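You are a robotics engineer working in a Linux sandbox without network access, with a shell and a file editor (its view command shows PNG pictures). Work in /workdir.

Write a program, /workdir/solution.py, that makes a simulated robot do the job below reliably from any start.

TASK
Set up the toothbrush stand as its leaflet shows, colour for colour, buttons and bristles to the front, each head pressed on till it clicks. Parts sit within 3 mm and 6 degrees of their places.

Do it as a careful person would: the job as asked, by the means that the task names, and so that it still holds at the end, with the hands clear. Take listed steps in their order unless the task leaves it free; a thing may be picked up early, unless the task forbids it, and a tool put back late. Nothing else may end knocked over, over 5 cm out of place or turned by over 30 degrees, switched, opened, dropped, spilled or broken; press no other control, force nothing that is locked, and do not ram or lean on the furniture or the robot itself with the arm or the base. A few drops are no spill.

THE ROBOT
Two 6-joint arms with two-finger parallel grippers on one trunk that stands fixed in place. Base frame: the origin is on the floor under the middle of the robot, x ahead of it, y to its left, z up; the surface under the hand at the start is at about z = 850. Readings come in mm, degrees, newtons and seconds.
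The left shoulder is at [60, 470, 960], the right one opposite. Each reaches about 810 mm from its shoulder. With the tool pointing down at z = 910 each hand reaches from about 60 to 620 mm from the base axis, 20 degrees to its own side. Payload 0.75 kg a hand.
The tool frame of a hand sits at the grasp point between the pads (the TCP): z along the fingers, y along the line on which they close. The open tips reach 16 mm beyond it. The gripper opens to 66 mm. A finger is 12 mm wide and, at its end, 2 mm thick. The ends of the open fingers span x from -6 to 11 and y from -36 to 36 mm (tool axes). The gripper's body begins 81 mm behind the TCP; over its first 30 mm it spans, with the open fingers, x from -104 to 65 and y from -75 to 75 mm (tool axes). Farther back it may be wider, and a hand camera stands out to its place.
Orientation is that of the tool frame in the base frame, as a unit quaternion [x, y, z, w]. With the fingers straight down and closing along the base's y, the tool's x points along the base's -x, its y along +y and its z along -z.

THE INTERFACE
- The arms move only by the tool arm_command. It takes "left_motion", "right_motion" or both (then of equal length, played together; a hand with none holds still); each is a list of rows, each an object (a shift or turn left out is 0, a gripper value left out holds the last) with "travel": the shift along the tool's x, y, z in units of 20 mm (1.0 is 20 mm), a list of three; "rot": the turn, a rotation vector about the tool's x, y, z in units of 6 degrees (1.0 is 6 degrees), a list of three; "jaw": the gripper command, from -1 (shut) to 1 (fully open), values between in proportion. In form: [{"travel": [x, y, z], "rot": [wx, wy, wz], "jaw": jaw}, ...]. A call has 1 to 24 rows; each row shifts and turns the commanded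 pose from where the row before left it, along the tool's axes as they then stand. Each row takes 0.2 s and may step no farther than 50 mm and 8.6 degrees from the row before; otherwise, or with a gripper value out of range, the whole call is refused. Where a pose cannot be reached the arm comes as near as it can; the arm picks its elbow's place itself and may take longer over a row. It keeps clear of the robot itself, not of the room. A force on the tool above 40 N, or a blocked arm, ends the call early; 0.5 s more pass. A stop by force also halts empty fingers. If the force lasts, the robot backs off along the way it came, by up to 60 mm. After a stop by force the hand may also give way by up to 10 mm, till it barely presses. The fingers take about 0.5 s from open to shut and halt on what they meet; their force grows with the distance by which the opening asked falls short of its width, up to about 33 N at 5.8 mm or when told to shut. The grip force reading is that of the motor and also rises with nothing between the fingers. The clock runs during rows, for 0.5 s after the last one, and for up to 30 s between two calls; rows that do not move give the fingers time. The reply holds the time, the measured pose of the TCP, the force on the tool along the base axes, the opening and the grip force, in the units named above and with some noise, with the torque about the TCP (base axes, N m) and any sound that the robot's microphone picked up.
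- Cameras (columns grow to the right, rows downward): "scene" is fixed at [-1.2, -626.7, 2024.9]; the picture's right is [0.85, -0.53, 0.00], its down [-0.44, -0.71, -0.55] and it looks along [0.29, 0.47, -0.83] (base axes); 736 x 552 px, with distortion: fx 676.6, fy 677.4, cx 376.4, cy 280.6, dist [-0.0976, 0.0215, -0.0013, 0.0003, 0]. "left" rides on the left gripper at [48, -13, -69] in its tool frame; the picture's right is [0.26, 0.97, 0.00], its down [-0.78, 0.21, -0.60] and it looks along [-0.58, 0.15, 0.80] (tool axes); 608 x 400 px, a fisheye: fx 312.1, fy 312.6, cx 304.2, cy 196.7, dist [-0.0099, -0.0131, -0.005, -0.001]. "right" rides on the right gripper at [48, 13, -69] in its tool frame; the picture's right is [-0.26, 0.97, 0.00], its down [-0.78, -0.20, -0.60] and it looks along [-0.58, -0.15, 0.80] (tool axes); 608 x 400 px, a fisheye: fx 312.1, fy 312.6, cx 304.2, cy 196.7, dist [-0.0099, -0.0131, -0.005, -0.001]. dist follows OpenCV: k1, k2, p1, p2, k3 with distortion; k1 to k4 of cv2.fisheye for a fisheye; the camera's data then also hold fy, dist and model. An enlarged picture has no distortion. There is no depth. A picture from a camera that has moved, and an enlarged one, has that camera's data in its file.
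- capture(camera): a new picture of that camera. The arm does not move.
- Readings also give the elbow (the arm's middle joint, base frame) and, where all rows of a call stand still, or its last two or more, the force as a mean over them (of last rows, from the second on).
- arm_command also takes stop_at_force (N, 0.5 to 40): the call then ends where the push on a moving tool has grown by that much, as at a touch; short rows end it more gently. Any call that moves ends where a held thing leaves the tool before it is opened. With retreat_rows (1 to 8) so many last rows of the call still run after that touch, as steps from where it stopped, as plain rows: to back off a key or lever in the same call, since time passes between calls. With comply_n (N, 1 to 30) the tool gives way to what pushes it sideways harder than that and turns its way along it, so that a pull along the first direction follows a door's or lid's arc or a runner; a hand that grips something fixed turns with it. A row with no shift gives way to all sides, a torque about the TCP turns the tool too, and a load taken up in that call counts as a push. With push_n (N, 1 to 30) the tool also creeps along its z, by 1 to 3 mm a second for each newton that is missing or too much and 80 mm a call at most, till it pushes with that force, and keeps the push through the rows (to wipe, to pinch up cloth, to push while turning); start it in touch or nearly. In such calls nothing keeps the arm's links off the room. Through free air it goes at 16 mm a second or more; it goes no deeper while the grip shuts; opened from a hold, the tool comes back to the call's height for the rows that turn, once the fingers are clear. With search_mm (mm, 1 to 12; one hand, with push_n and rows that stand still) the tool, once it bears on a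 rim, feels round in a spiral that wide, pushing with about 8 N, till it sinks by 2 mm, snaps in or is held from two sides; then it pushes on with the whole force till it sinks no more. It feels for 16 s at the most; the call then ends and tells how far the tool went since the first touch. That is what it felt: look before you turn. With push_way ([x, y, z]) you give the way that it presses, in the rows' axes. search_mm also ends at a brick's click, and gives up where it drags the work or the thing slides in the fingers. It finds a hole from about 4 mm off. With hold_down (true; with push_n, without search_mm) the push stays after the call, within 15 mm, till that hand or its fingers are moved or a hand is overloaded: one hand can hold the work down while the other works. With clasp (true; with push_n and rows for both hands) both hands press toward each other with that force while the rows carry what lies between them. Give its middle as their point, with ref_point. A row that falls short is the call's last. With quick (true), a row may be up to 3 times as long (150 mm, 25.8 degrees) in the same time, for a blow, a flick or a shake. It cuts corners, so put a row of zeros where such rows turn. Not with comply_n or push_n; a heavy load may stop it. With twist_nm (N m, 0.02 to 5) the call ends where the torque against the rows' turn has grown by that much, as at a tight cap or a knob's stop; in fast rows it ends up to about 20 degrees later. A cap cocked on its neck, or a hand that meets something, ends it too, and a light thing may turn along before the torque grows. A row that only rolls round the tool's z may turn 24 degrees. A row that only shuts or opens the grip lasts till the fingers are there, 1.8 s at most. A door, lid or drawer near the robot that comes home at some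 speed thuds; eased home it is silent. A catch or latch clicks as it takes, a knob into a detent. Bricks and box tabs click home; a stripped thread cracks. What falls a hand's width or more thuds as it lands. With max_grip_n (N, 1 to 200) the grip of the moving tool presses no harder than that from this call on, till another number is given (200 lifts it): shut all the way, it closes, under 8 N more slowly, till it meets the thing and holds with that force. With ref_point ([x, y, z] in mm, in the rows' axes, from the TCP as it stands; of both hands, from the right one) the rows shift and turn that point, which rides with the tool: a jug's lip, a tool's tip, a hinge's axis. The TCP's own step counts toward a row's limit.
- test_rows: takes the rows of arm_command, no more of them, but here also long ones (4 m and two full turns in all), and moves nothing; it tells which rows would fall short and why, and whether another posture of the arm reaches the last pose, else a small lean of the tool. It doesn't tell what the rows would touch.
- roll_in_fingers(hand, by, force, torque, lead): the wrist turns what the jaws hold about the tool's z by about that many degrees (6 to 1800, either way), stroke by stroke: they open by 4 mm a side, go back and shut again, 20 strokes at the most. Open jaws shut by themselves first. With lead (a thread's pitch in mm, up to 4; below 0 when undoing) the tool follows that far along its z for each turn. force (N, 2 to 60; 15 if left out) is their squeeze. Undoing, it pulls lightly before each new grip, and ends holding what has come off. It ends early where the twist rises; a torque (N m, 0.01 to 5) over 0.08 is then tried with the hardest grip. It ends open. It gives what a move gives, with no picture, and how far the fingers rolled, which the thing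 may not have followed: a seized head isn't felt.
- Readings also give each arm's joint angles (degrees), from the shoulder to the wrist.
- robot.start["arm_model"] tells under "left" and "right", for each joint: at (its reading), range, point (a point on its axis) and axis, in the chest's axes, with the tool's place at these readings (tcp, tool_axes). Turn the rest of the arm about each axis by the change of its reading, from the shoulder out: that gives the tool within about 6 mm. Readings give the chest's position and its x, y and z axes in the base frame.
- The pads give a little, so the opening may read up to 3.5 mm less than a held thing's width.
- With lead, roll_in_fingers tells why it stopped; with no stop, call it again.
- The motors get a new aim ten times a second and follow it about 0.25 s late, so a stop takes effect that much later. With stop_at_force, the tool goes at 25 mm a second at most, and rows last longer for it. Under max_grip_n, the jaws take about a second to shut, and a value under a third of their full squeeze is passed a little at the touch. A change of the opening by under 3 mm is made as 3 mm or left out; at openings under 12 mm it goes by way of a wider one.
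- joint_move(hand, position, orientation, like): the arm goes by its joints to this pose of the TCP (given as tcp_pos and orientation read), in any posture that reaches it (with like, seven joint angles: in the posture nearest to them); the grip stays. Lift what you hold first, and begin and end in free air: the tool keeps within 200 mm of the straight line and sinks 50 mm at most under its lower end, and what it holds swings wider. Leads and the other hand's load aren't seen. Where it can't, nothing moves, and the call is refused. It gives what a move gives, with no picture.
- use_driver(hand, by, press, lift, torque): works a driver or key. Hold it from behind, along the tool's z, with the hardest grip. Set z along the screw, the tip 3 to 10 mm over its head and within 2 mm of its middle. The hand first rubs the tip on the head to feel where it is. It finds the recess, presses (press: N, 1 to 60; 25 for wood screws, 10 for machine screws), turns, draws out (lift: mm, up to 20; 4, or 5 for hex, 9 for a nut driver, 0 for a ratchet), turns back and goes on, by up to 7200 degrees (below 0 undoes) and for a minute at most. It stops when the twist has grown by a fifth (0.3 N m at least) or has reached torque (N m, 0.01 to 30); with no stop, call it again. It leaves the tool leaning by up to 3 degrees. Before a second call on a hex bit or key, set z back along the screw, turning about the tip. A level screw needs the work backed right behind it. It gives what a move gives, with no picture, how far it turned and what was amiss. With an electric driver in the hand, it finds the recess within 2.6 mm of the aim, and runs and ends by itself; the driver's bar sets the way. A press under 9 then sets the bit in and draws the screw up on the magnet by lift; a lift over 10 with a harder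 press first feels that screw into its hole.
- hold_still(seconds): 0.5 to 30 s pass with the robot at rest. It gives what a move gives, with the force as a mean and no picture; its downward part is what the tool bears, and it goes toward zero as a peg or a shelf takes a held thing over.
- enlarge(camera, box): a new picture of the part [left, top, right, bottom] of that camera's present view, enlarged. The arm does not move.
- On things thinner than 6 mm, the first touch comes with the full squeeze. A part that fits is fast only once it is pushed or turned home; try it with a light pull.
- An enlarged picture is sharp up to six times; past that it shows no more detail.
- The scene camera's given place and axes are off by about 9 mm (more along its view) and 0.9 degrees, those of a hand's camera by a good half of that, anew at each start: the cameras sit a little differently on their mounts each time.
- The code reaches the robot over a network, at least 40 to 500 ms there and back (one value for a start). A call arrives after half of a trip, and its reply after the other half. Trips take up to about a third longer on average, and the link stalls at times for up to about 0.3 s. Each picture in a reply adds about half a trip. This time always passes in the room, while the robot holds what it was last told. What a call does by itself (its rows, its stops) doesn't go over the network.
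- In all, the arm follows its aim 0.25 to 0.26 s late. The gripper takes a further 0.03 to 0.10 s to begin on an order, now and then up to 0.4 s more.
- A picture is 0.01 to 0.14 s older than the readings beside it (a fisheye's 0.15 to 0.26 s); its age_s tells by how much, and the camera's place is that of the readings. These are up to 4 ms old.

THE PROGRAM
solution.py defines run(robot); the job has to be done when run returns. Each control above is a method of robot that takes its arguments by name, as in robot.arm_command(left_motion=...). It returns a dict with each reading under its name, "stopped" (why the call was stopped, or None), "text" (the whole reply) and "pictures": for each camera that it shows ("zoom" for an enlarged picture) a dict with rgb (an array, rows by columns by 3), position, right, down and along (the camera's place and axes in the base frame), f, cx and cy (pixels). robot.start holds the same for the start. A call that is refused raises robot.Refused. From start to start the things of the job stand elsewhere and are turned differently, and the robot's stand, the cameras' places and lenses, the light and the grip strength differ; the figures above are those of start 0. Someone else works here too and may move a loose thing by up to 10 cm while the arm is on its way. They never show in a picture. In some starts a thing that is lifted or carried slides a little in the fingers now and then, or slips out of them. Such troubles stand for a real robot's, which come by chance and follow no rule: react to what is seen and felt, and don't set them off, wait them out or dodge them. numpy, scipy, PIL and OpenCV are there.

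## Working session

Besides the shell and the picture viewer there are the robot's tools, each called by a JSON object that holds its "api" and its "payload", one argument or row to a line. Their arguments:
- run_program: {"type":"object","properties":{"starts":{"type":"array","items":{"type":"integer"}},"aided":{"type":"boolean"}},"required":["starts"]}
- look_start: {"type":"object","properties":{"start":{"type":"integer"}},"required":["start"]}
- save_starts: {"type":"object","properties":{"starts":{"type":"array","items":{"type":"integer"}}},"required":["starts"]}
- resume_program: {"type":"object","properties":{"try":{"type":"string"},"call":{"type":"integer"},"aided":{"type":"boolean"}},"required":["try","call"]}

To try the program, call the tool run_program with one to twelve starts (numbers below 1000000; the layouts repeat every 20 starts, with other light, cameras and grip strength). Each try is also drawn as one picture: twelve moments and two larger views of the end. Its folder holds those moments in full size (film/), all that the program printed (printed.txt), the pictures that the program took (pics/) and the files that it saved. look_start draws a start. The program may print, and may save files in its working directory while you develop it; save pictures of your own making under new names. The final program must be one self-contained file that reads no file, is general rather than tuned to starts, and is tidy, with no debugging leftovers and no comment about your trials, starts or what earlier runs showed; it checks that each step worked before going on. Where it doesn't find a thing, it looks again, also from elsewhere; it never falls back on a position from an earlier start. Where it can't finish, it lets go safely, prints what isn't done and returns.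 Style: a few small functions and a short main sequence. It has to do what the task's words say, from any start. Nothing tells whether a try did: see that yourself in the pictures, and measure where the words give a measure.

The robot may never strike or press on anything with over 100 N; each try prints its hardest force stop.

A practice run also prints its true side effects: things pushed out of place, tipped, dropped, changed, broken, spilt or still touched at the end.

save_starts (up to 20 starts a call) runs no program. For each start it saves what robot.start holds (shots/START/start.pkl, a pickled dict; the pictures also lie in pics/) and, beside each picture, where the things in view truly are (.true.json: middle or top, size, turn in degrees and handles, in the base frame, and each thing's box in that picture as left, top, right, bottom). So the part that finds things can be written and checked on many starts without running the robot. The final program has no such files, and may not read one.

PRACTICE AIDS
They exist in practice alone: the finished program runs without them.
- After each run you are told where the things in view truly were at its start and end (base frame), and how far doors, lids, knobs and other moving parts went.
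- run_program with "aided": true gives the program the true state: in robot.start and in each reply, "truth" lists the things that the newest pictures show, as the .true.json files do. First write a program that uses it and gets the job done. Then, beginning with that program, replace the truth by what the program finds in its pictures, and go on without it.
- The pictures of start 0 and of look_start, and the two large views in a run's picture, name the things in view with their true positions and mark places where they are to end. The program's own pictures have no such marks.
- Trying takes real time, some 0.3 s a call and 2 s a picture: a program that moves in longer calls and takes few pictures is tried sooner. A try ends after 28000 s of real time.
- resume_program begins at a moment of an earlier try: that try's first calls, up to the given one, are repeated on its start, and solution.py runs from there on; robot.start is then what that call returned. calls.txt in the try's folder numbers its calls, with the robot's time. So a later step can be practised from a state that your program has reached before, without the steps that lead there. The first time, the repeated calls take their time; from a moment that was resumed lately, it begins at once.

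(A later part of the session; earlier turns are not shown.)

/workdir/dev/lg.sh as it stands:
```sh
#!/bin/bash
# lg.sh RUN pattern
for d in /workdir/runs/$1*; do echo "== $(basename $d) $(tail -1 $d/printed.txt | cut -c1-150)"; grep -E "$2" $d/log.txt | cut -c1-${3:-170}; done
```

```bash
cd /workdir; cat src/h_survey.py src/i_base.py
```

```text
from g_plan import *  # DEV

# ---------------------------------------------------------------- finding things

def sees(world, arm, point, distance, azimuth, tilt, skip=()):
    world.visit(arm, world.viewpoints(arm, point, distance, azimuth, tilt, skip))
    return world.look(arm)


def find_fingers(world, view):
    """Tie a camera to the fingers that it shows."""
    jaws = world.probe
    jaws.reset(view.arm.tool, np.eye(4), doubt(0.25, 0.2))
    jaws.shape = view.jaws
    fit, J = view.fit(jaws, [])
    note("track", view, jaws, fit)  # DEV
    if fit.edges > 0.55:
        world.belief.absorb(fit, J)


def calibrate(world, arm):
    """Find the base and view it from several sides, which tells how the arm truly stands."""
    base, side = world.base, arm.side
    for x, y, azimuth in ((420, 0, -35), (440, -70, -35), (400, 70, -20), (480, 0, -60), (370, -60, -10)):
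        view = sees(world, arm, np.array([x, y * side, TABLE]), 370, azimuth * side * DEG, 10 * DEG, world.things)
        found = view.seen.get(base) or view.find(base)
        note("view", view)  # DEV
        if found:
            break
    else:
        raise Stuck("the base isn't to be seen")
    for distance, azimuth, tilt in ((300, -65, 0), (290, -35, 35), (300, 5, 15)):
        view = sees(world, arm, base.middle, distance, azimuth * side * DEG, tilt * DEG, [base])
    find_fingers(world, view)


def survey(world, arm, things):
    """Search an arm's side of the table till the things are found."""
    for x, y, azimuth, tilt in ((440, 250, -10, 10), (420, 360, 10, 10), (350, 220, -20, 0), (520, 270, -50, 0), (380, 70, -30, 0),
                                (520, 350, 20, 10), (330, 340, 20, 10), (430, 470, 0, 0), (500, 150, -30, 20), (400, 280, 45, 25)):
        missing = [t for t in things if not t.known]
        if not missing:
            return
        world.park(world.other(arm))
        view = sees(world, arm, np.array([x, y * arm.side, TABLE]), 370, azimuth * arm.side * DEG, tilt * DEG, world.things)
        for thing in missing:
            view.find(thing)
        note("view", view)  # DEV


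def furnish(world):
    """Work out from the parts where the trays' collars and the leaflet stand, and where the base has room."""
    if not all(thing.known for thing in world.things):
        raise Stuck("not all parts are to be seen")
    handles, heads = (np.array(sorted((t.pose[:3, 3] for t in world.named(word)), key=lambda p: p[1])) for word in ("handle", "head"))
    trays = [pose(rz(heading(row[2] - row[0]) - np.pi / 2), (*row.mean(0)[:2], TRAY)) for row in (handles, heads)]
    world.fixtures += [(COLLAR, shift(x, y, TABLE)) for x, y, _ in [*handles, apply(trays[1], (154, -33, 0))]]
    world.spots = np.vstack([apply(trays[0], [(-72, y, 0) for y in (-60, 0, 60)]),
                             apply(trays[1], [(x, y, 0) for x in (-15, 40, 95) for y in (-90, -30, 30, 75)])])
    world.bar_spot = trays[0] @ pose(rz(np.pi / 2), (-72, 0, 0))
    x, left, right = np.median(handles[:, 0]), handles[0, 1] - 46, heads[2, 1] + 42
    middle, spare = (left + right) / 2, max((left - right) / 2 - BASE.radius - 14, 0)
    y = np.clip(-25, middle - spare, middle + spare)
    world.pivot, world.site = np.array([x - 20, middle, TABLE]), np.array([x - 80, y, TABLE])
    world.fixtures.append((LEAFLET, shift(max(x + 140, apply(world.base.pose, BASE.points)[:, 0].max()), middle, TABLE)))


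def find_mouth(world, arm, cover):
    """Tell which way a cover's open end faces: its outline shows its axis, and one wall looks less blue than two."""
    probe, axes, ends = world.probe, np.array([0.15 * (not cover.astray), 0, 0]), np.zeros(3)
    probe.shape = COVER
    for azimuth in (-10, 35, -55, 10):
        sees(world, arm, cover.middle, 200, azimuth * arm.side * DEG, 45 * DEG, [cover])
        view = world.view(arm, cover.middle, 30)
        note("shot", world)  # DEV
        for k, flips in enumerate(COVER_FLIPS):
            fits = []
            for flip, sign in zip(flips, (1, -1)):
                probe.reset(cover, flip, doubt(1.5, (0.5, 0.5, 2)))
                fit, _ = view.fit(probe, view.screens(cover))
                fits.append((fit.edges, sign * openness(fit.T, view.picture)))
            axes[k], ends[k] = np.add((axes[k], ends[k]), max(fits))
        k = axes.argmax()
        note("mouth", str(np.round(axes, 2).tolist()), str(np.round(ends, 2).tolist()))  # DEV
        if axes[k] > max(np.median(axes) + 0.2, 0.9) and abs(ends[k]) > 0.04:
            break
    cover.local = cover.local @ COVER_FLIPS[k][int(ends[k] < 0)]
    cover.turn_known, cover.astray = True, cover.astray or lies(cover.pose)
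    cover.loosen(1.5, (0.2, 0.2, 3))
    view.track(cover)
    note("MOUTH", cover.pose[:3, 2], cover.middle)  # DEV


def locate(world, thing):
    """Look at a part from near by, and from other sides till it is clear where it is and which way it faces."""
    thing.loosen((3, 3, 0.3), (0.2, 0.2, 3))
    for azimuth, tilt in ((-10, 35), (-45, 35), (25, 35), (-70, 35), (55, 35), (0, -40), (-110, 40), (100, 40), (-50, -40)):
        arm = world.left if thing.middle[1] > world.site[1] else world.right
        world.park(world.other(arm))
        view = sees(world, arm, thing.middle, 230, azimuth * arm.side * DEG, tilt * DEG, [thing])
        if view.seen[thing]:
            if thing.shape is COVER and (thing.astray or not thing.turn_known):
                find_mouth(world, arm, thing)
            elif not thing.turn_known and not lies(thing.pose):
                world.look(arm, thing.middle, thing.shape.radius).find_turn(thing)
            if thing.turn_known or lies(thing.pose):
                return
        elif view.seen[thing] is False or thing.astray:
            thing.known = False
            view.find(thing)
            note("view", view)  # DEV
            for hand in (arm, world.other(arm)):
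                survey(world, hand, [thing])
            note("MOVED", thing.name, thing.known, thing.pose[:3, 3], thing.pose[:3, 2])  # DEV
            if not thing.known:
                break
    raise Stuck(f"the {thing.name} isn't clearly to be seen")
from h_survey import *  # DEV

# ---------------------------------------------------------------- facing the base towards the robot

FACING = -np.pi / 2
MARGIN = 14  # how much wider than a part the jaws open
DRAG, DOWN = 10.0, 2.5  # N that it takes to slide the base, and that keep the fingers from riding up


def across(at, height, side, tilt):
    """The hand in the base's axes, with its lowest corners across a pocket."""
    return aimed((*at, DECK + height), side * DEG, tilt * DEG) @ shift(-7.2, 0, -16.5)


def best_hold(world, holds, width, poses, leads):
    """The arm, hold and path that take the base through most of the poses; the hand turns ahead by the leads."""
    others, best = world.obstacles([world.left, world.right, world.base]), (2, None)

    def free(arm, T, hand):
        q = arm.reach(T @ hand)
        return q is not None and strain(q) < 0.7 and world.room(arm, [q], width, others)[0] > 4

    for arm, hold in itertools.product((world.left, world.right), holds):
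        hands = [shift(z=45) @ hold] + [pose(rz(lead) @ hold[:3, :3], hold[:3, 3]) for lead in leads]
        steps = list(itertools.takewhile(lambda s: free(arm, *s), zip(poses[:1] + poses, hands)))
        path = [arm.joints(T @ hand) for T, hand in steps]
        if path:
            merit = len(path) - max(map(strain, path)) - 10 * abs(lean(hold) - 155 * DEG)
            best = max(best, (merit, (arm, hold, path[1:])), key=lambda b: b[0])
    if not best[1]:
        raise Stuck("the base's pockets are out of reach")
    return best[1]


def take_hold(world, arm, hold, span):
    """Shut the fingers on a pocket of that span; false if it isn't there."""
    world.park(world.other(arm))
    arm.jaws(span + MARGIN)
    world.move(arm, shift(z=45) @ world.base.pose @ hold)
    for height in (16, 0):
        if world.look(arm).seen[world.base] is False:
            return False
        arm.settle(shift(z=height) @ world.base.pose @ hold, 1.2, 3)
    arm.jaws(0, max_grip_n=200)
    note("grip", arm.width)  # DEV
    return abs(arm.width - span) < 5


def stroke(world, holds, span, poses, leads, push):
    """Take the base through the poses for as long as the fingers keep their hold, then look where it has got to."""
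    arm, hold, path = best_hold(world, holds, span + MARGIN, poses, leads)
    note("stroke", arm.hand, round(heading(hold[:, 2]) / DEG), round(180 - lean(hold) / DEG), len(path), len(poses))  # DEV
    if take_hold(world, arm, hold, span):
        level = arm.tool.pose[2, 3]
        for steps in np.array_split(np.arange(len(path)), len(path) // 3 + 1):
            part = [path[k] for k in steps]
            done = arm.follow(part, [arm.give(q, push - DOWN * UP, arm.place(q)[:3, 3]) for q in part], free=False)
            note("drag", steps[-1], arm.width, round(arm.tool.pose[2, 3] - level, 1), (inv(arm.place(part[-1])) @ arm.read)[:3, 3], arm.force)  # DEV
            if not done or abs(arm.width - span) > 9 or arm.tool.pose[2, 3] > level + 7:
                break
        world.base.reset(None, poses[steps[-1]], doubt((8, 8, 0.3), (0.1, 0.1, 8)))
        arm.follow([arm.q], free=False)
    arm.jaws(span + MARGIN if arm.width > span - 6 else arm.width + 6)  # fingers that slipped into the pocket mustn't spread there
    arm.follow(arm.line(shift(z=50) @ arm.tool.pose, 12))
    see_base(world, arm)


def see_base(world, arm):
    for azimuth in (-40, -10, -70):
        view = sees(world, arm, world.base.middle, 300, azimuth * arm.side * DEG, 20 * DEG, world.things)
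        if view.seen[world.base] or view.find(world.base):
            note("base", world.base.pose[:3, 3], heading(world.base.pose[:, 0]) / DEG)  # DEV
            return
    raise Stuck("the base isn't to be seen")


def slide_base(world, to):
    """Draw the base to a place by the tube's socket."""
    holds = [across(TUBE_AT, 5, side, tilt) for side in range(0, 360, 20) for tilt in (15, 25, 35, 45)]
    for _ in range(4):
        way = to - world.base.pose[:3, 3]
        if norm(way) < 16:
            return
        poses = [shift(*way * s) @ world.base.pose for s in np.linspace(0, 1, int(norm(way) / 6) + 3)]
        stroke(world, holds, 39.6, poses, np.zeros(len(poses)), DRAG * way / norm(way))


def turn_due(world):
    return wrap(FACING - heading(world.base.pose[:, 0]))


def turn_base(world):
    """Draw the base to its site and turn it to face the robot, with the fingers on the floss pocket like a spanner on a nut.

    While that pocket has to pass by the table's edge, the base stays farther back, at the pivot.
    """
    holds = [across(FLOSS_AT, 1.5, side, tilt) for side in (0, 180) for tilt in (10, 18, 25, 32)]
    for _ in range(22):
        slide_base(world, world.pivot if turn_due(world) > 25 * DEG else world.site)
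        turn = turn_due(world)
        if abs(turn) < 8 * DEG:
            return
        turns = np.r_[np.zeros(4), np.linspace(0, min(abs(turn), 60 * DEG), int(min(abs(turn) / DEG, 60) / 4) + 2)]
        leads = np.minimum(np.minimum(5 * np.arange(len(turns)), 20) * DEG + turns / 2, 32 * DEG)
        poses = [world.base.pose @ pose(rz(np.sign(turn) * a)) for a in turns]
        stroke(world, holds, 25.5, poses, np.sign(turn) * leads, 0 * UP)
```

```bash
cd /workdir; dev/lg.sh 051 "BALKED|STOPPED|LOST|FAIL|AGAIN|MOUTH|mouth|\] base" 220 | sed -n '/start137/,$p' | head -90; diff tmp/src_047/i_base.py src/i_base.py; grep -n "def face_base" -A14 tmp/src_047/k_main.py
```

```text
== 051_start137 FAIL TypeError("can't multiply sequence by non-int of type 'numpy.bool'")
[59] base [425.2 -15.4 849.8] 125.34411202178856
[77] base [427.4 -15.5 849.7] 142.37025510442163
[97] base [410.3  -5.  850. ] 143.6797576678094
[114] base [409.4  -4.8 850. ] 162.19275050530254
[139] base [412.7  -1.6 850. ] 179.643582240939
[161] base [411.1  -1.9 850.2] -164.15002367665983
[181] base [410.7  -0.8 850.1] -148.22002283343693
[199] base [409.7   0.8 850.1] -131.8542274404757
[225] base [403.2   9.3 850.1] -98.98393425005746
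[246] base [351.2 -11.8 850.1] -94.53623018675117
[944] mouth [1.07, 0.4, 0.57] [0.01, 0.0, 0.01]
[948] mouth [2.0, 0.81, 1.18] [0.0, 0.0, 0.03]
[954] mouth [2.94, 1.38, 1.62] [0.1, -0.06, 0.09]
[954] MOUTH [0. 0. 1.] [ 442.3 -211.9  867.3]
[962] mouth [0.95, 0.57, 0.96] [0.1, 0.0, 0.1]
[966] mouth [1.6, 0.97, 1.79] [0.2, 0.1, 0.2]
[974] mouth [2.13, 1.59, 2.63] [0.23, 0.06, 0.2]
[974] MOUTH [ 1. -0. -0.] [ 604.6 -327.4  860.3]
[983] mouth [0.94, 0.52, 0.61] [0.08, 0.05, 0.04]
[983] MOUTH [-0.  0.  1.] [ 406.  -335.6  867.2]
[983] FAIL Traceback (most recent call last):
== 051_start157 FAIL TypeError("can't multiply sequence by non-int of type 'numpy.bool'")
[61] base [424.6 -15.7 849.8] 126.27928583007518
[80] base [424.4 -14.7 849.8] 143.66908558948617
[107] base [427.6 -15.1 849.8] 158.36096711989887
[128] base [412.5  -4.7 850. ] 157.9039167175163
[153] base [415.9  -1.8 850. ] 176.28839034711675
[176] base [414.9  -1.4 850. ] -168.2395871023393
[196] base [413.7   0.6 850. ] -152.33653463444676
[213] base [412.9   1.5 850. ] -135.40105573539213
[239] base [406.4  13.5 850. ] -100.77079218778289
[261] base [352.3  -9.5 850.1] -95.63994126675728
[359] AGAIN
[1006] mouth [1.05, 0.42, 0.64] [0.04, 0.0, 0.03]
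[1010] mouth [2.0, 0.83, 1.15] [0.05, 0.0, 0.04]
[1010] MOUTH [ 0. -0.  1.] [ 444.1 -211.6  866.9]
[1017] mouth [0.92, 0.58, 0.61] [0.08, 0.06, 0.02]
[1017] MOUTH [0. 0. 1.] [ 408.4 -335.2  867. ]
[1023] mouth [0.98, 0.58, 0.97] [0.1, 0.0, 0.1]
[1027] mouth [1.64, 1.18, 1.84] [0.2, 0.1, 0.2]
[1035] mouth [2.19, 1.84, 2.67] [0.22, 0.08, 0.2]
[1035] MOUTH [ 1. -0. -0.] [ 603.8 -325.9  859.9]
[1035] FAIL Traceback (most recent call last):
63c63
<     arm.jaws(span + MARGIN)
---
>     arm.jaws(span + MARGIN if arm.width > span - 6 else arm.width + 6)  # fingers that slipped into the pocket mustn't spread there
87a88,91
> def turn_due(world):
>     return wrap(FACING - heading(world.base.pose[:, 0]))
> 
> 
89,92c93,100
<     """Turn the base to face the robot, with the fingers on the floss pocket like a spanner on a nut."""
<     holds = [across(FLOSS_AT, 1.5, side, tilt) for side in (0, 180) for tilt in (10, 18, 25, 32, 40)]
<     for _ in range(14):
<         turn = wrap(FACING - heading(world.base.pose[:, 0]))
---
>     """Draw the base to its site and turn it to face the robot, with the fingers on the floss pocket like a spanner on a nut.
> 
>     While that pocket has to pass by the table's edge, the base stays farther back, at the pivot.
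>     """
>     holds = [across(FLOSS_AT, 1.5, side, tilt) for side in (0, 180) for tilt in (10, 18, 25, 32)]
>     for _ in range(22):
>         slide_base(world, world.pivot if turn_due(world) > 25 * DEG else world.site)
>         turn = turn_due(world)
95,96d102
<         slide_base(world, world.pivot)
<         turn = wrap(FACING - heading(world.base.pose[:, 0]))
118:def face_base(world):
119-    if world.named("bar")[0].placed:  # DEV
120-        return  # DEV
121-    if norm(world.named("bar")[0].pose[:2, 3] - world.pivot[:2]) < 170:
122-        put(world, "bar", None, world.bar_spot)
123-    turn_base(world)
124-    slide_base(world, world.site)
125-    note("mark", world, "faced")  # DEV
126-
127-
128-def set_up(world):
129-    base = world.base
130-    bar = put(world, "bar", base, shift(*ROW, DECK))
131-    bar.local = bar.local @ pose(rz(np.pi * (bar.local[0, 0] < 0)))
132-    handles = [put(world, f"{colour} handle", bar, shift(x)) for colour, _, x in BRUSHES]
```

```bash
cd /workdir; ls runs/051_start128; dev/lg.sh 051 "stroke|drag|grip|\] base|STOPPED" 200 | sed -n 1,90p
```

```text
calls.txt
film
film.png
log.pkl
log.txt
ov
pics
printed.txt
solution.py
st
== 051_start128 FAIL TypeError("can't multiply sequence by non-int of type 'numpy.bool'")
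[42] stroke right 0 25 18 18
[57] grip 39.4
[58] drag 2 39.4 -0.3 [-4.8 -4.6  1. ] [12.6  4.9  3.5]
[59] drag 5 39.4 -1.8 [-4.7 -7.3  2.7] [12.5  4.7  2.4]
[60] drag 8 39.4 -4.2 [ -4.8 -10.    5.3] [12.1  1.9  0.9]
[61] drag 11 39.4 -4.9 [-3.4 -9.9  5.5] [11.3  1.8  1.3]
[62] drag 13 39.4 -4.5 [-2.5 -8.9  4.6] [9.4 1.2 1.3]
[63] drag 15 39.4 -4.6 [-1.1 -7.5  4.2] [ 8.9 -1.4  1.3]
[64] drag 17 38.6 -4.6 [-1.3 -6.7  4.4] [9.5 1.1 0.5]
[70] base [384.5  15.6 850.1] 5.066084366738896
[70] stroke left 0 25 6 6
[85] grip 39.4
[86] drag 1 39.4 -0.3 [-1.4  1.4  1.1] [12.1 -8.1  2.4]
[87] drag 3 39.4 -0.4 [-2.7  1.9  1.7] [11.6 -8.5  4.5]
[88] drag 5 39.4 -1.0 [-2.7  2.5  2.3] [11.4 -7.7  2.7]
[94] base [370.8  20.4 850.1] 3.229146590400598
[94] stroke left 0 25 21 21
[105] base [377.5 -38.7 850. ] 10.09062310554419
[105] stroke left -80 25 12 12
[118] grip 38.6
[119] drag 2 38.6 -0.8 [ 3.  -3.  -1.1] [  5.2 -13.5   2.1]
[120] drag 5 38.6 -3.0 [ 4.2 -4.7  0.9] [  3.8 -12.7   0.6]
[121] drag 7 38.2 -4.7 [ 5.  -5.6  2.4] [  2.6 -12.3   1.3]
[122] drag 9 38.2 -6.6 [ 7.1 -7.2  3.6] [  3.9 -11.3   0.7]
[123] drag 11 38.2 -6.7 [ 7.2 -7.2  3.7] [  2.8 -11.7   0.1]
[129] base [363.6  13.3 850. ] 3.3916841449498274
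[129] stroke left 0 25 21 21
[143] grip 25.9
[144] drag 2 27.6 0.0 [2.5 0.4 0.8] [ 2.  -6.8  2.7]
[145] drag 5 30.0 -0.1 [1.7 3.3 1.1] [ 1.1 -2.8  2.4]
[146] drag 8 35.0 0.3 [ 4.6  3.2 -0.6] [-1.6 -0.2  4.5]
[152] base [359.1  20.7 850. ] -12.998085227513913
[152] stroke left 0 25 21 21
[165] grip 25.9
[166] drag 2 28.1 -0.1 [-0.8  0.8  0.5] [ 3.7 -8.   2.4]
[167] drag 5 33.4 -1.1 [1.5 3.5 0.5] [ 1.  -5.1  3.1]
[168] drag 8 39.8 -1.2 [ 3.3  2.7 -0.5] [-10.7  10.5   6.3]
[174] base [348.3  19.2 850. ] -21.52672737296123
[174] stroke left 0 25 5 5
[182] grip 39.4
[183] drag 2 39.6 -0.3 [ 2.6 -2.4  0.9] [-12.1   7.4   1.8]
[184] drag 4 39.4 -1.1 [ 3.8 -4.9  1.2] [-12.1   6.7   0.5]
[190] base [354.6  16.9 850. ] -16.701020665035117
[190] stroke left 0 25 21 21
[200] grip 25.9
[201] drag 2 28.1 -0.5 [-0.9  1.3  0.7] [ 2.9 -6.8  3.5]
[202] drag 5 33.6 -1.6 [2.2 3.  0.6] [ 0.8 -4.3  0.4]
[203] drag 8 41.0 -1.3 [ 3.2  6.2 -0.6] [-7.6  9.   8.6]
[209] base [343.7  18.1 849.9] -24.652736195340868
[209] stroke left 0 25 6 6
[219] grip 39.4
[220] drag 1 39.6 -0.1 [ 3.4 -1.9 -1.7] [-13.3  10.3   4.5]
[221] drag 3 39.6 -1.2 [ 4.7 -5.3 -1. ] [-12.5   5.5   3.5]
[222] drag 5 39.1 -2.4 [ 6.  -5.7 -0.3] [-11.3   5.8   2.3]
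[228] base [352.7  19.1 850. ] -18.287438023098808
[228] stroke left 0 25 21 21
[241] grip 25.9
[242] drag 2 28.1 -0.4 [ 0.2  0.6 -0.4] [ 2.5 -6.8  2.2]
[243] drag 5 33.6 -1.2 [ 2.   2.  -0.3] [-0.7 -0.7  1.7]
[244] drag 8 40.3 -1.8 [ 4.2  4.8 -1. ] [-9.5 11.   5.6]
[250] base [334.7  19.8 849.8] -30.94959756806142
[250] stroke left 0 25 8 8
[260] grip 39.4
[261] drag 2 39.6 -0.9 [ 1.7 -3.2  0.4] [-11.1   6.4   1.2]
[262] drag 5 39.1 -1.9 [ 2.3 -5.9  1.4] [-8.6  3.3 -1.5]
[263] drag 7 38.4 -2.3 [ 2.7 -1.9  1.8] [-9.5  4.2 -0.6]
[269] base [351.6  23.1 849.9] -19.22508736957184
[269] stroke left 0 25 21 21
[280] grip 25.9
[281] drag 2 28.1 -0.3 [-0.1  1.4  0.5] [-0.2 -4.   3.2]
[282] drag 5 33.1 -1.3 [2.7 2.6 0.2] [-0.7 -2.2  4.8]
[283] drag 8 39.6 -1.1 [ 4.9  3.5 -1.3] [-10.5  11.6   6.7]
[289] base [339.3  24.6 849.7] -27.95589952772626
[289] stroke left 0 25 7 7
[299] grip 39.4
[300] drag 2 39.6 -1.0 [ 1.9 -3.2  0.8] [-10.1   7.2   0.6]
[301] drag 4 39.1 -1.8 [ 1.8 -3.6  1.9] [-8.7  4.6 -1.5]
[302] drag 6 38.4 -2.2 [ 3.  -5.   1.9] [-9.8  6.1 -0.5]
[308] base [351.6  19.5 849.9] -19.356263711255906
[308] stroke left 0 25 21 21
[321] grip 25.9
[322] drag 2 28.1 -0.3 [0.3 0.6 0.4] [ 1.4 -4.2  2.6]
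[323] drag 5 33.4 -1.4 [2.6 2.1 0.5] [-0.6 -1.1  1.8]
[324] drag 8 40.1 -1.1 [ 4.5  6.5 -1. ] [-10.9  12.6   6.5]
[327] STOPPED
[331] base [334.9  22.1 849.7] -30.867004352262096
[331] stroke left 0 25 8 8
[340] grip 39.4
[341] drag 2 39.4 -0.6 [ 2.8 -3.4 -1.2] [-12.8   8.    3.2]
```

```bash
cd /workdir; sed -n 1,175p src/j_pick.py
```

```text
from i_base import *  # DEV

# ---------------------------------------------------------------- bringing a part to its place

class Way:
    """How a sort of part is handled.

    It is gripped at one of the heights and tilts, from one of the sides (azimuth: width), at a depth along the fingers.
    Its fit begins at the height entry over its seat, it is free of all at the height clear, and it is let go at drop.
    On the way in it may stray by play, it can be steered for the depth loose, and it is drawn to its host's back by nestle.
    Once in, it is urged on till it stays behind the aim by patience. Fingers nearer than least have lost it.
    """

    def __init__(self, heights, tilts, sides, entry, clear=None, drop=0.0, depth=7.0, aside=((0, 0, 0),) * 2, squeeze=200,
                 play=8, loose=4, nestle=0.0, patience=13, least=14, turns=False):
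        self.heights, self.tilts, self.depth, self.aside, self.squeeze = heights, tilts, depth, aside, squeeze
        self.sides = sides if isinstance(sides, dict) else dict.fromkeys(range(0, 360, 10), sides)
        self.entry, self.clear, self.drop = entry, clear or entry, drop
        self.play, self.loose, self.nestle, self.patience, self.least, self.turns = play, loose, nestle, patience, least, turns


WAYS = {"bar": Way([13], range(20, 56, 5), {0: 44, 90: 40, 180: 44, 270: 40}, 4.3, 8, depth=12, aside=((-42, 0, 0), (2.5, 32.5, 3.5))),
        "handle": Way([62, 80, 114], range(30, 71, 5), 27.8, 18, least=2, turns=True),
        "ring": Way([4.8], range(20, 56, 5), 22, 9, 29, drop=4, depth=11.5, squeeze=12, play=2, patience=7),
        "head": Way([16], range(35, 71, 5), {22.5 + 45 * k: 14.1 for k in range(8)}, 20, patience=10, least=3, turns=True),
        "cover": Way([17], range(10, 71, 5), dict.fromkeys(range(0, 360, 90), 20.6), 21.7, depth=9, squeeze=10, loose=22, nestle=2.2,
                     patience=8),
        "cup": Way([40, 60], range(30, 71, 5), 53, 7.7, squeeze=10),
        "tube": Way([29], range(40, 71, 5), 30.8, 15.5, squeeze=12, least=3),
        "floss": Way([30, 38], range(20, 66, 5), {0: 18, 90: 41.8, 180: 18, 270: 41.8}, 11.4, squeeze=20, least=10)}
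HOPELESS = 14  # the cost of a grip that won't do
VANTAGES = (0, 45), (0, 45), (20, 60), (-25, 35), (0, 60), (35, 40)  # turn and tilt of the watching hand, try by try


class Job:
    """A part, the arm that brings it and its seat: on a host or, with no host, a spot in the room."""

    def __init__(self, world, arm, thing, host, seat):
        self.world, self.arm, self.thing, self.host, self.seat = world, arm, thing, host, seat
        self.way, self.helper, self.origin = WAYS[thing.name.split()[-1]], world.other(arm), thing.pose
        self.cost = self.plan()

    @property
    def goal(self):
        return self.host.pose @ self.seat if self.host else self.seat

    @property
    def snaps(self):
        return self.thing.shape is HEAD and self.host is not None

    @property
    def unclicked(self):
        return self.snaps and not self.arm.clicked

    @property
    def pivoted(self):
        return lean(self.grip @ self.thing.local) > 30 * DEG

    def loosen_host(self, amount):
        if self.host:
            self.host.loosen(amount, amount)

    def hand(self, height):
        """The tool's pose that holds the part at a height over its seat."""
        return self.goal @ shift(z=height) @ inv(self.thing.local)

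    def plan(self):
        """Choose the grip, and the turn of the part in its seat, that suit both ends of the way best.

        A part that is astray may be taken with the very fingertips; if its turn isn't known, it has to be stood up first.
        One that is to be laid down may be taken square to its axis, and a cover also as if it stood.
        """
        world, arm, thing, way = self.world, self.arm, self.thing, self.way
        if self.host and not thing.turn_known:
            return HOPELESS
        ends = settled(thing.pose), self.goal @ shift(z=way.drop)
        hosts = [self.host, world.base] if self.host else []
        others = world.obstacles([world.left, world.right, thing, *hosts])
        flips = [np.eye(4)]
        if thing.shape is COVER and lies(ends[1]):
            flips.append(max(itertools.chain(*COVER_FLIPS), key=lambda flip: (ends[0] @ flip)[2, 2]))

        def grip(flip, height, tilt, depth, side):
            hand = aimed(way.aside[side % 180 > 0] + height * UP, 0, tilt * DEG) @ shift(-2.3, 0, -depth)
            return flips[flip] @ pose(rz(side * DEG)) @ hand

        @functools.cache
        def posture(end, *hold):
            T = ends[end] @ grip(*hold)
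            path = [arm.reach(P) for P in (T, T @ shift(z=-20), T @ shift(z=-45), shift(z=way.clear - way.drop + 10) @ T)]
            if any(q is None for q in path) or abs(T[2, 1]) > 0.4:
                return path, np.inf
            return path, 3 * max(map(strain, path)) ** 2 + end * (max(55 - path[3][2] / DEG, 0) / 12) ** 2 + 10 * abs(T[2, 1])

        @functools.cache
        def crowding(end, width, *hold):
            path, floor = posture(end, *hold)[0], min(TRAY, apply(ends[end], thing.shape.points)[:, 2].min())
            own = [(thing.shape, ends[end])] + [(host.shape, host.pose) for host in hosts]
            near, far = world.room(arm, path[:3], width, own, floor=floor).min(), world.room(arm, path, width, others, floor=0).min()
            return 3 * np.exp(-near / 2) + 5 * np.exp(-far / 5) + 8 * np.exp(-far / 1.5)

        choices, depths = [], [way.depth] + [way.depth + 3, 14.5] * thing.astray
        tilts = [*way.tilts] + [90, 110] * int(lies(ends[1]))
        for flip, height, tilt, depth, side in itertools.product(range(len(flips)), way.heights, tilts, depths, way.sides):
            failures = sum(hand is arm and abs(wrap(side - s, 360)) < 15 for hand, s in thing.failed_grips)
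            oddness = ((tilt - np.mean(way.tilts)) / 40) ** 2 + (depth - way.depth) / 3 + failures
            for turn in range(0, 360, 360 * flip or round(thing.kind.period / DEG) or 10):
                holds = (0, flip, height, tilt, depth, side), (1, flip, height, tilt, depth, (side + turn) % 360)
                choices.append((sum(posture(*h)[1] for h in holds) + oddness, holds, turn))
        best = HOPELESS, None, 0
        for cost, holds, turn in sorted(choices):
            if cost > best[0]:
                break
            width = min(way.sides[holds[0][-1]] + MARGIN, 66)
            best = min(best, (cost + sum(crowding(h[0], width, *h[1:]) for h in holds), holds, turn), key=lambda b: b[0])
        self.chosen = best  # DEV
        if best[1]:
            self.side = best[1][0][-1]
            self.grip, self.width = grip(*best[1][0][1:]), way.sides[self.side]
            self.seat = self.seat @ pose(rz(best[2] * DEG))
        return best[0]

    def grasp(self):
        """Come up to the part along the fingers, looking on the way, and shut them on it."""
        world, arm, thing = self.world, self.arm, self.thing
        world.park(self.helper)
        arm.jaws(self.width + MARGIN)
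        world.move(arm, settled(thing.pose) @ self.grip @ shift(z=-45))
        for back in (22, 0):
            if world.look(arm).seen[thing] is False and not thing.placed:
                raise Lost(f"the {thing.name} has moved")
            if arm.settle(settled(thing.pose) @ self.grip @ shift(z=-back), 1 + back / 10) > 7:
                raise Lost(f"the hand doesn't get to the {thing.name}")
        arm.jaws(0, max_grip_n=self.way.squeeze)
        note("grip", arm.width, self.width)  # DEV
        if not -6 < arm.width - self.width < 4.5:
            raise Lost(f"the fingers missed the {thing.name}")
        thing.attach(arm.tool)
        arm.held, arm.clicked, thing.placed, self.opening = thing, False, False, arm.width
        thing.loosen(1, 1.5)

    def feel_held(self):
        """True if the fingers have closed further on the part."""
        if self.arm.width < self.way.least:
            raise Lost(f"the {self.thing.name} has slipped out")
        return self.arm.width < self.opening - 2.5

    def follow_held(self):
        """See how the part sits in the fingers."""
        if self.feel_held():
            self.world.view(self.arm).find_held(self.thing)
            self.opening = self.arm.width
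        self.thing.slip(0.15)
        self.world.look(self.arm)
        if self.pivoted:
            raise Stuck(f"the {self.thing.name} has turned in the fingers")

    def off(self):
        """Where the part's foot is, from its seat."""
        return self.thing.pose[:3, 3] - self.goal[:3, 3]

    def twist(self):
        return wrap(heading((inv(self.goal) @ self.thing.pose)[:, 0]), self.thing.kind.period or 1e-9)

    def funnel(self, height):
        """Where the foot should be at a height: on a slope that leads into the fit."""
        way = self.way
        aside = self.arm.slope(self.hand(way.entry))[:2] * max(height - way.entry - 1, 0)
        aside *= min(1, way.play / (norm(aside) + 1e-9))
        if self.host:
            aside += self.host.pose[:2, 1] * np.interp(way.entry - height, (4, 14), (0, way.nestle))
        return np.r_[aside, height]

    def over(self, height):
        return shift(*self.funnel(height)) @ self.hand(0)
```

```bash
cd /workdir; ls runs/051_start128/film runs/051_start128/ov | head -40; grep -n "BASE\b\|^FLOSS_AT\|^ROW\|TUBE_AT" src/c_parts.py | head; sed -n 1,60p src/c_parts.py
```

```text
runs/051_start128/film:
00_0s.png
01_56s.png
02_111s.png
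03_226s.png
04_350s.png
05_535s.png
06_736s.png
07_906s.png
08_1118s.png
09_1533s.png
10_1887s.png
11_2263s.png

runs/051_start128/ov:
001.jpg
002.jpg
003.jpg
004.jpg
005.jpg
006.jpg
007.jpg
008.jpg
009.jpg
010.jpg
011.jpg
012.jpg
013.jpg
014.jpg
015.jpg
016.jpg
017.jpg
018.jpg
019.jpg
020.jpg
021.jpg
022.jpg
023.jpg
024.jpg
025.jpg
47:ROW, CUP_AT, TUBE_AT, FLOSS_AT = (0, 27.9), (-78, -28.9), (0, -30), (75, -30)
48:BASE = Shape(Solid(block(120, 60, 1.8, DECK, fillet=4.3), "cream", creases=False),
50:             sleeve("grey", 25, 28, DECK, 29.7, CUP_AT), sleeve("grey", 16.6, 19.8, DECK, 37.5, TUBE_AT),
100:KINDS = {"base": Kind(BASE, 360, 48, 0.62, 0.4, level=TABLE), "bar": Kind(BAR, 180, 15, 0.72, 0.35),
from b_solid import *  # DEV

# ---------------------------------------------------------------- the kit (mm; z up from the foot, front towards -y)

def turned(colour, *profile, **options):
    return Solid(lathe(*profile, **options), colour, creases=False)


def sleeve(colour, inner, outer, z0, z1, at=(0, 0)):
    return Solid(lathe((outer, z0), (outer, z1), at=at), colour, [lathe((inner, z0), (inner, z1), at=at)])


def fence(x, y, wall, z1, at):
    return Solid(block(x + wall, y + wall, DECK, z1, at), "grey", [block(x, y, DECK, z1, at)])


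def oval(x, y, z):
    return lathe((1, z)) * (x, y, 1)


def handle_shape(colour):
    button = [(x, -y, z) for x, z, _ in lathe((5.05, 0), at=(0, 98), n=20) for y in (np.sqrt(14 ** 2 - x ** 2), 14.7)]
    return Shape(Solid(lathe((13, 0), (13.9, 0.9), (13.9, 123.5), (11, 136)), colour),
                 turned(colour, (6.45, 136), (6.45, 144.1), (5.55, 145)),
                 turned("steel", (2.15, 145), (2.15, 164.3), (1.55, 164.9), n=16),
                 Solid(button, "button", creases=False))


def finger(side, rear):
    """The end of a finger, or all of it, when the jaws are shut."""
    sections = [(16.5, -2.6, 7.2, 0, 1.6), (-30, -19.4, 16.1, 4.6, 22.5)]
    if rear:
        sections = [(-27, -18.8, 16, 4, 21.7), (-45, -27, 27, 5.5, 26), (-55, -30, 28, 6, 26), (-78, -24, 21, 6, 26)]
    return np.array([(x, side * y, z) for z, x0, x1, y0, y1 in sections for x in (x0, x1) for y in (y0, y1)])


@functools.lru_cache(8)
def jaws_shape(width):
    return Shape(*[Solid(finger(side, rear) + (0, side * width / 2, 0), "" if rear else "black", creases=False)
                   for side in (1, -1) for rear in (False, True)])


BOXES = [((-38, -76, -100), (20, 76, -71), 12), ((10, -25, -108), (34, 25, -86), 10), ((30, -22, -92), (65, 22, -69), 9),
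         ((-104, -22, -140), (-40, 22, -90), 14), ((-38, -40, -135), (20, 40, -100), 16), ((-32, -32, -225), (32, 32, -135), 24)]
PALM = Shape(*[Solid(list(itertools.product(*zip(low, high)))) for low, high, _ in BOXES])
DECK = 22.0
ROW, CUP_AT, TUBE_AT, FLOSS_AT = (0, 27.9), (-78, -28.9), (0, -30), (75, -30)
BASE = Shape(Solid(block(120, 60, 1.8, DECK, fillet=4.3), "cream", creases=False),
             fence(96.05, 23.1, 2.75, 26.3, ROW), fence(22.1, 10.1, 2.65, 33.4, FLOSS_AT),
             sleeve("grey", 25, 28, DECK, 29.7, CUP_AT), sleeve("grey", 16.6, 19.8, DECK, 37.5, TUBE_AT),
             *[turned("grey", (3.95, DECK), (3.95, 28.5), (3.15, 29.3), at=(x, ROW[1]), n=20) for x in (-65, 0, 65)])
BAR = Shape(Solid(block(95, 22, 0, 18), "teal", [lathe((14.45, 0), (14.45, 18), at=(x, 0)) for x in (-65, 0, 65)]))
HEAD = Shape(turned("white", (7.65, 0), (7.65, 20.9), (4.05, 36)), turned("white", (3.65, 36), (3.65, 57), n=20),
             Solid(block(6.1, 3.1, 54.8, 76, (0, 0.55), 2.5), "white", creases=False),
             Solid(block(4.8, 4.5, 57.1, 74.3, (0, -6.5)), "white", creases=False),
             Solid(block(1.6, 4.6, 56.9, 74.5, (0, -6.6)), "bristle", creases=False), error=doubt(0.12, (0.1, 0.1, 3)))
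BLUE_TUFTS = np.array([(x, y, z) for x in (-1.2, 0, 1.2)
                       for y, z in [(-11.25, z) for z in np.linspace(58.8, 73.3, 5)] + [(y, 74.55) for y in (-4, -7, -10)]])
TUFTS = Shape(*[Solid([(x + u, y, z + v) for v, u, _ in lathe((1.5, 0), n=6) for y in (-11.5, -11.45)], colour, creases=False)
                for x, colour in ((-3.8, "white"), (0, "bristle"), (3.8, "white")) for z in 58.45 + 3 * np.arange(6)],
```

View /workdir/runs/051_start128/film.png

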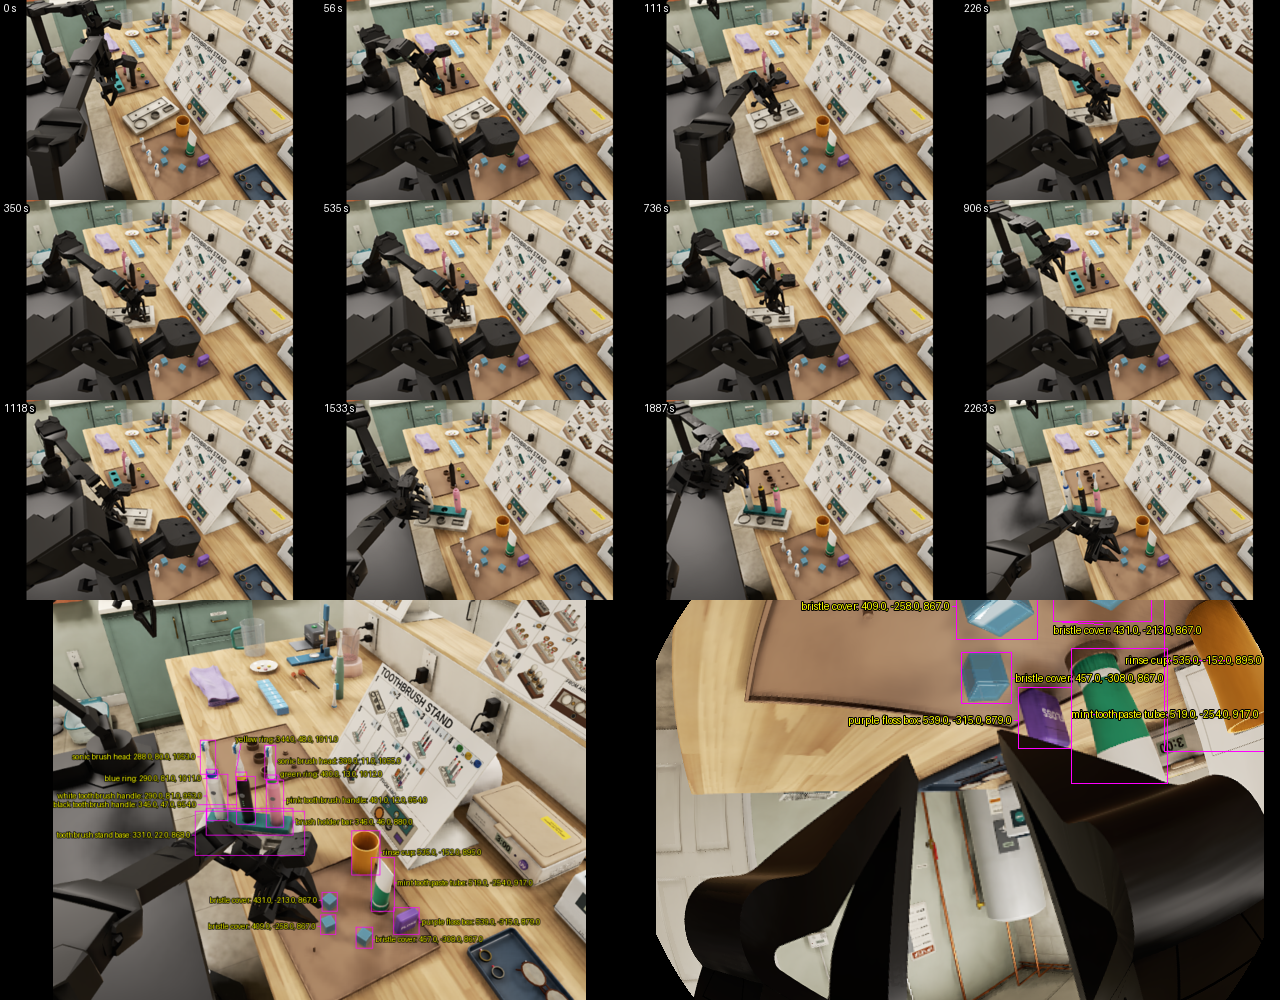

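```bash
cd /workdir; grep -E "stroke|drag|grip|\] base|STOPPED" runs/048_start108/log.txt | cut -c1-160 | sed -n 1,90p
```

```text
[28] stroke right 0 25 10 10
[41] grip 39.4
[42] drag 2 39.4 -0.4 [-4.2 -7.2  1.5] [  1.6 -12.    2.2]
[43] drag 5 39.4 -1.4 [-3.1 -8.   2.2] [  1.8 -11.7   1.1]
[44] drag 7 39.4 -2.6 [-3.9 -8.4  3.9] [  0.4 -13.2   1.4]
[45] drag 9 39.4 -3.6 [-2.4 -7.7  4.3] [  0.7 -12.1   1.2]
[50] base [431.6  21.4 850. ] 12.854973073901448
[50] stroke right 0 40 5 21
[63] grip 25.7
[64] drag 2 28.2 -0.7 [-0.2  0.9 -0. ] [-4.3 -8.2  3. ]
[65] drag 4 31.5 -1.0 [ 0.6 -0.1 -0.3] [ -5.7 -11.8   1.2]
[70] base [431.5  23.1 850. ] 10.47843521592599
[70] stroke right 0 32 3 21
[77] grip 25.7
[78] drag 1 26.8 -0.3 [-0.8  0.1 -0.5] [-5.4 -8.   2.8]
[79] drag 2 28.2 -0.7 [-1.1  0.9  0.1] [-5.8 -9.1  4. ]
[84] base [431.6  23.2 850. ] 10.560631264878166
[84] stroke right 0 32 3 21
[91] grip 25.7
[92] drag 1 26.7 -0.0 [0.2 0.1 0.1] [-3.8 -6.7  3. ]
[93] drag 2 28.1 -0.1 [ 0.9  0.3 -0.2] [-5.  -9.   2.5]
[98] base [431.6  23.4 850. ] 10.610433814408463
[98] stroke right 0 32 3 21
[108] grip 25.7
[109] drag 1 26.7 0.0 [ 1.1 -1.3  0.3] [-1.4 -3.9  1.6]
[110] drag 2 28.1 0.1 [ 1.5 -1.2 -0. ] [ -5.8 -10.2   0. ]
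[115] base [431.1  22.3 850. ] 9.689104627768955
[115] stroke right 0 32 3 21
[128] grip 25.7
[129] drag 1 26.7 0.3 [ 1.1 -1.1  0.4] [ -7.7 -12.2   1.7]
[130] drag 2 28.1 0.4 [ 0.7 -1.   0.6] [-5.7 -9.9  0.7]
[135] base [431.   21.7 850. ] 9.265418295721382
[135] stroke right 0 32 3 21
[148] grip 25.7
[149] drag 1 26.5 0.1 [ 1.3 -1.2  0.4] [-2.  -6.   0.3]
[150] drag 2 27.9 0.2 [ 2.2 -1.4 -0.3] [-6.2 -8.9  0.1]
[155] base [430.7  21.3 850. ] 8.54657621471291
[155] stroke right 0 32 3 21
[162] base [472.2  54.8 850. ] 8.347693129322966
[162] stroke left -100 25 12 12
[176] grip 38.7
[177] drag 2 38.7 0.1 [ 3.1 -0.4  1. ] [14.1 -3.5  0.5]
[178] drag 5 38.9 -0.5 [ 3.  -0.8  1.6] [10.9  0.2  0.5]
[179] drag 7 38.7 -0.7 [ 1.7 -1.8  2.6] [10.  -0.8 -0.1]
[180] drag 9 38.5 -1.1 [ 1.6 -2.8  3.1] [ 9.9  0.1 -0.1]
[181] drag 11 38.4 -1.1 [ 2.2 -2.6  2.8] [12.1 -2.4  1.4]
[186] base [419.9  29.  850. ] 11.251395104987672
[186] stroke left 0 40 21 21
[196] grip 25.7
[197] drag 2 27.9 -0.0 [-0.5  1.7  1.7] [ 2.4 -6.5  2.5]
[198] drag 5 33.1 0.3 [-0.3  3.1  1.2] [ 1.1 -4.2  3.7]
[199] drag 8 37.4 2.9 [-3.2  8.  -0.1] [ 1.5 -3.8  1.4]
[204] base [422.7  30.4 850. ] -2.686879388009001
[204] stroke left 0 32 21 21
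[212] grip 25.7
[213] drag 2 28.1 -0.0 [-0.4  1.3  1.1] [ 4.6 -8.   3.4]
[214] drag 5 33.3 -0.7 [0.5 3.7 1.4] [ 3.4 -4.7  3.3]
[215] drag 8 37.7 1.1 [ 0.   8.7 -0.7] [ 3.4 -4.8  0.2]
[220] base [424.1  33.  850.1] -15.527638732430498
[220] stroke left 0 32 21 21
[228] grip 25.7
[229] drag 2 27.9 -0.1 [0.1 1.2 0.6] [ 5.2 -8.3  3.2]
[230] drag 5 33.4 -0.7 [1.7 3.4 0.3] [ 4.1 -6.7  3.2]
[231] drag 8 38.4 0.9 [ 1.5  9.3 -1.9] [-4.1  3.7  4.1]
[236] base [426.3  34.7 850. ] -28.22926966697685
[236] stroke left 0 25 21 21
[246] grip 25.7
[247] drag 2 28.1 0.1 [-0.9  1.1 -1.2] [ 2.7 -5.6  1.5]
[248] drag 5 33.4 -1.2 [ 0.4  3.7 -0.4] [-4.8  4.5  0.1]
[249] drag 8 38.1 -1.3 [ 2.3  9.1 -1.4] [-4.   4.6  4.3]
[254] base [428.4  37.6 850. ] -40.82253211456645
[254] stroke left 0 25 18 18
[266] grip 25.7
[267] drag 2 27.9 0.1 [-0.4  0.5  0.5] [ 3.7 -7.2  4.1]
[268] drag 5 32.8 -1.3 [1.3 1.5 1.2] [-7.6  5.8  1.5]
[269] drag 8 37.4 -0.6 [ 4.7  5.7 -1.4] [-5.9  5.8  1.6]
[274] base [429.3  41.3 850. ] -53.245865052907995
[274] stroke left 0 25 15 15
[287] grip 25.7
[288] drag 2 28.1 -0.4 [-1.9  0.6 -1.8] [-6.3  4.4  3. ]
[289] drag 5 33.1 -0.2 [-0.4  4.1 -2.9] [-6.2  5.1  2.5]
[290] drag 8 37.7 1.1 [ 3.9  8.8 -6.4] [-1.3  1.   6.1]
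[295] base [431.1  43.9 850. ] -63.038064583477464
[295] stroke left 0 25 6 6
[304] grip 39.4
[305] drag 1 39.5 -0.4 [-0.5  0.8  0.1] [-2.5 12.7  4. ]
[306] drag 3 39.5 -0.9 [0.  2.5 0.3] [-2.1 13.9  1.7]
[307] drag 5 39.4 -1.2 [-0.3  2.5  0.8] [-2.  12.7  1.5]
[312] base [425.   29.9 850.1] -60.83516891033611
[312] stroke right 180 25 13 13
```

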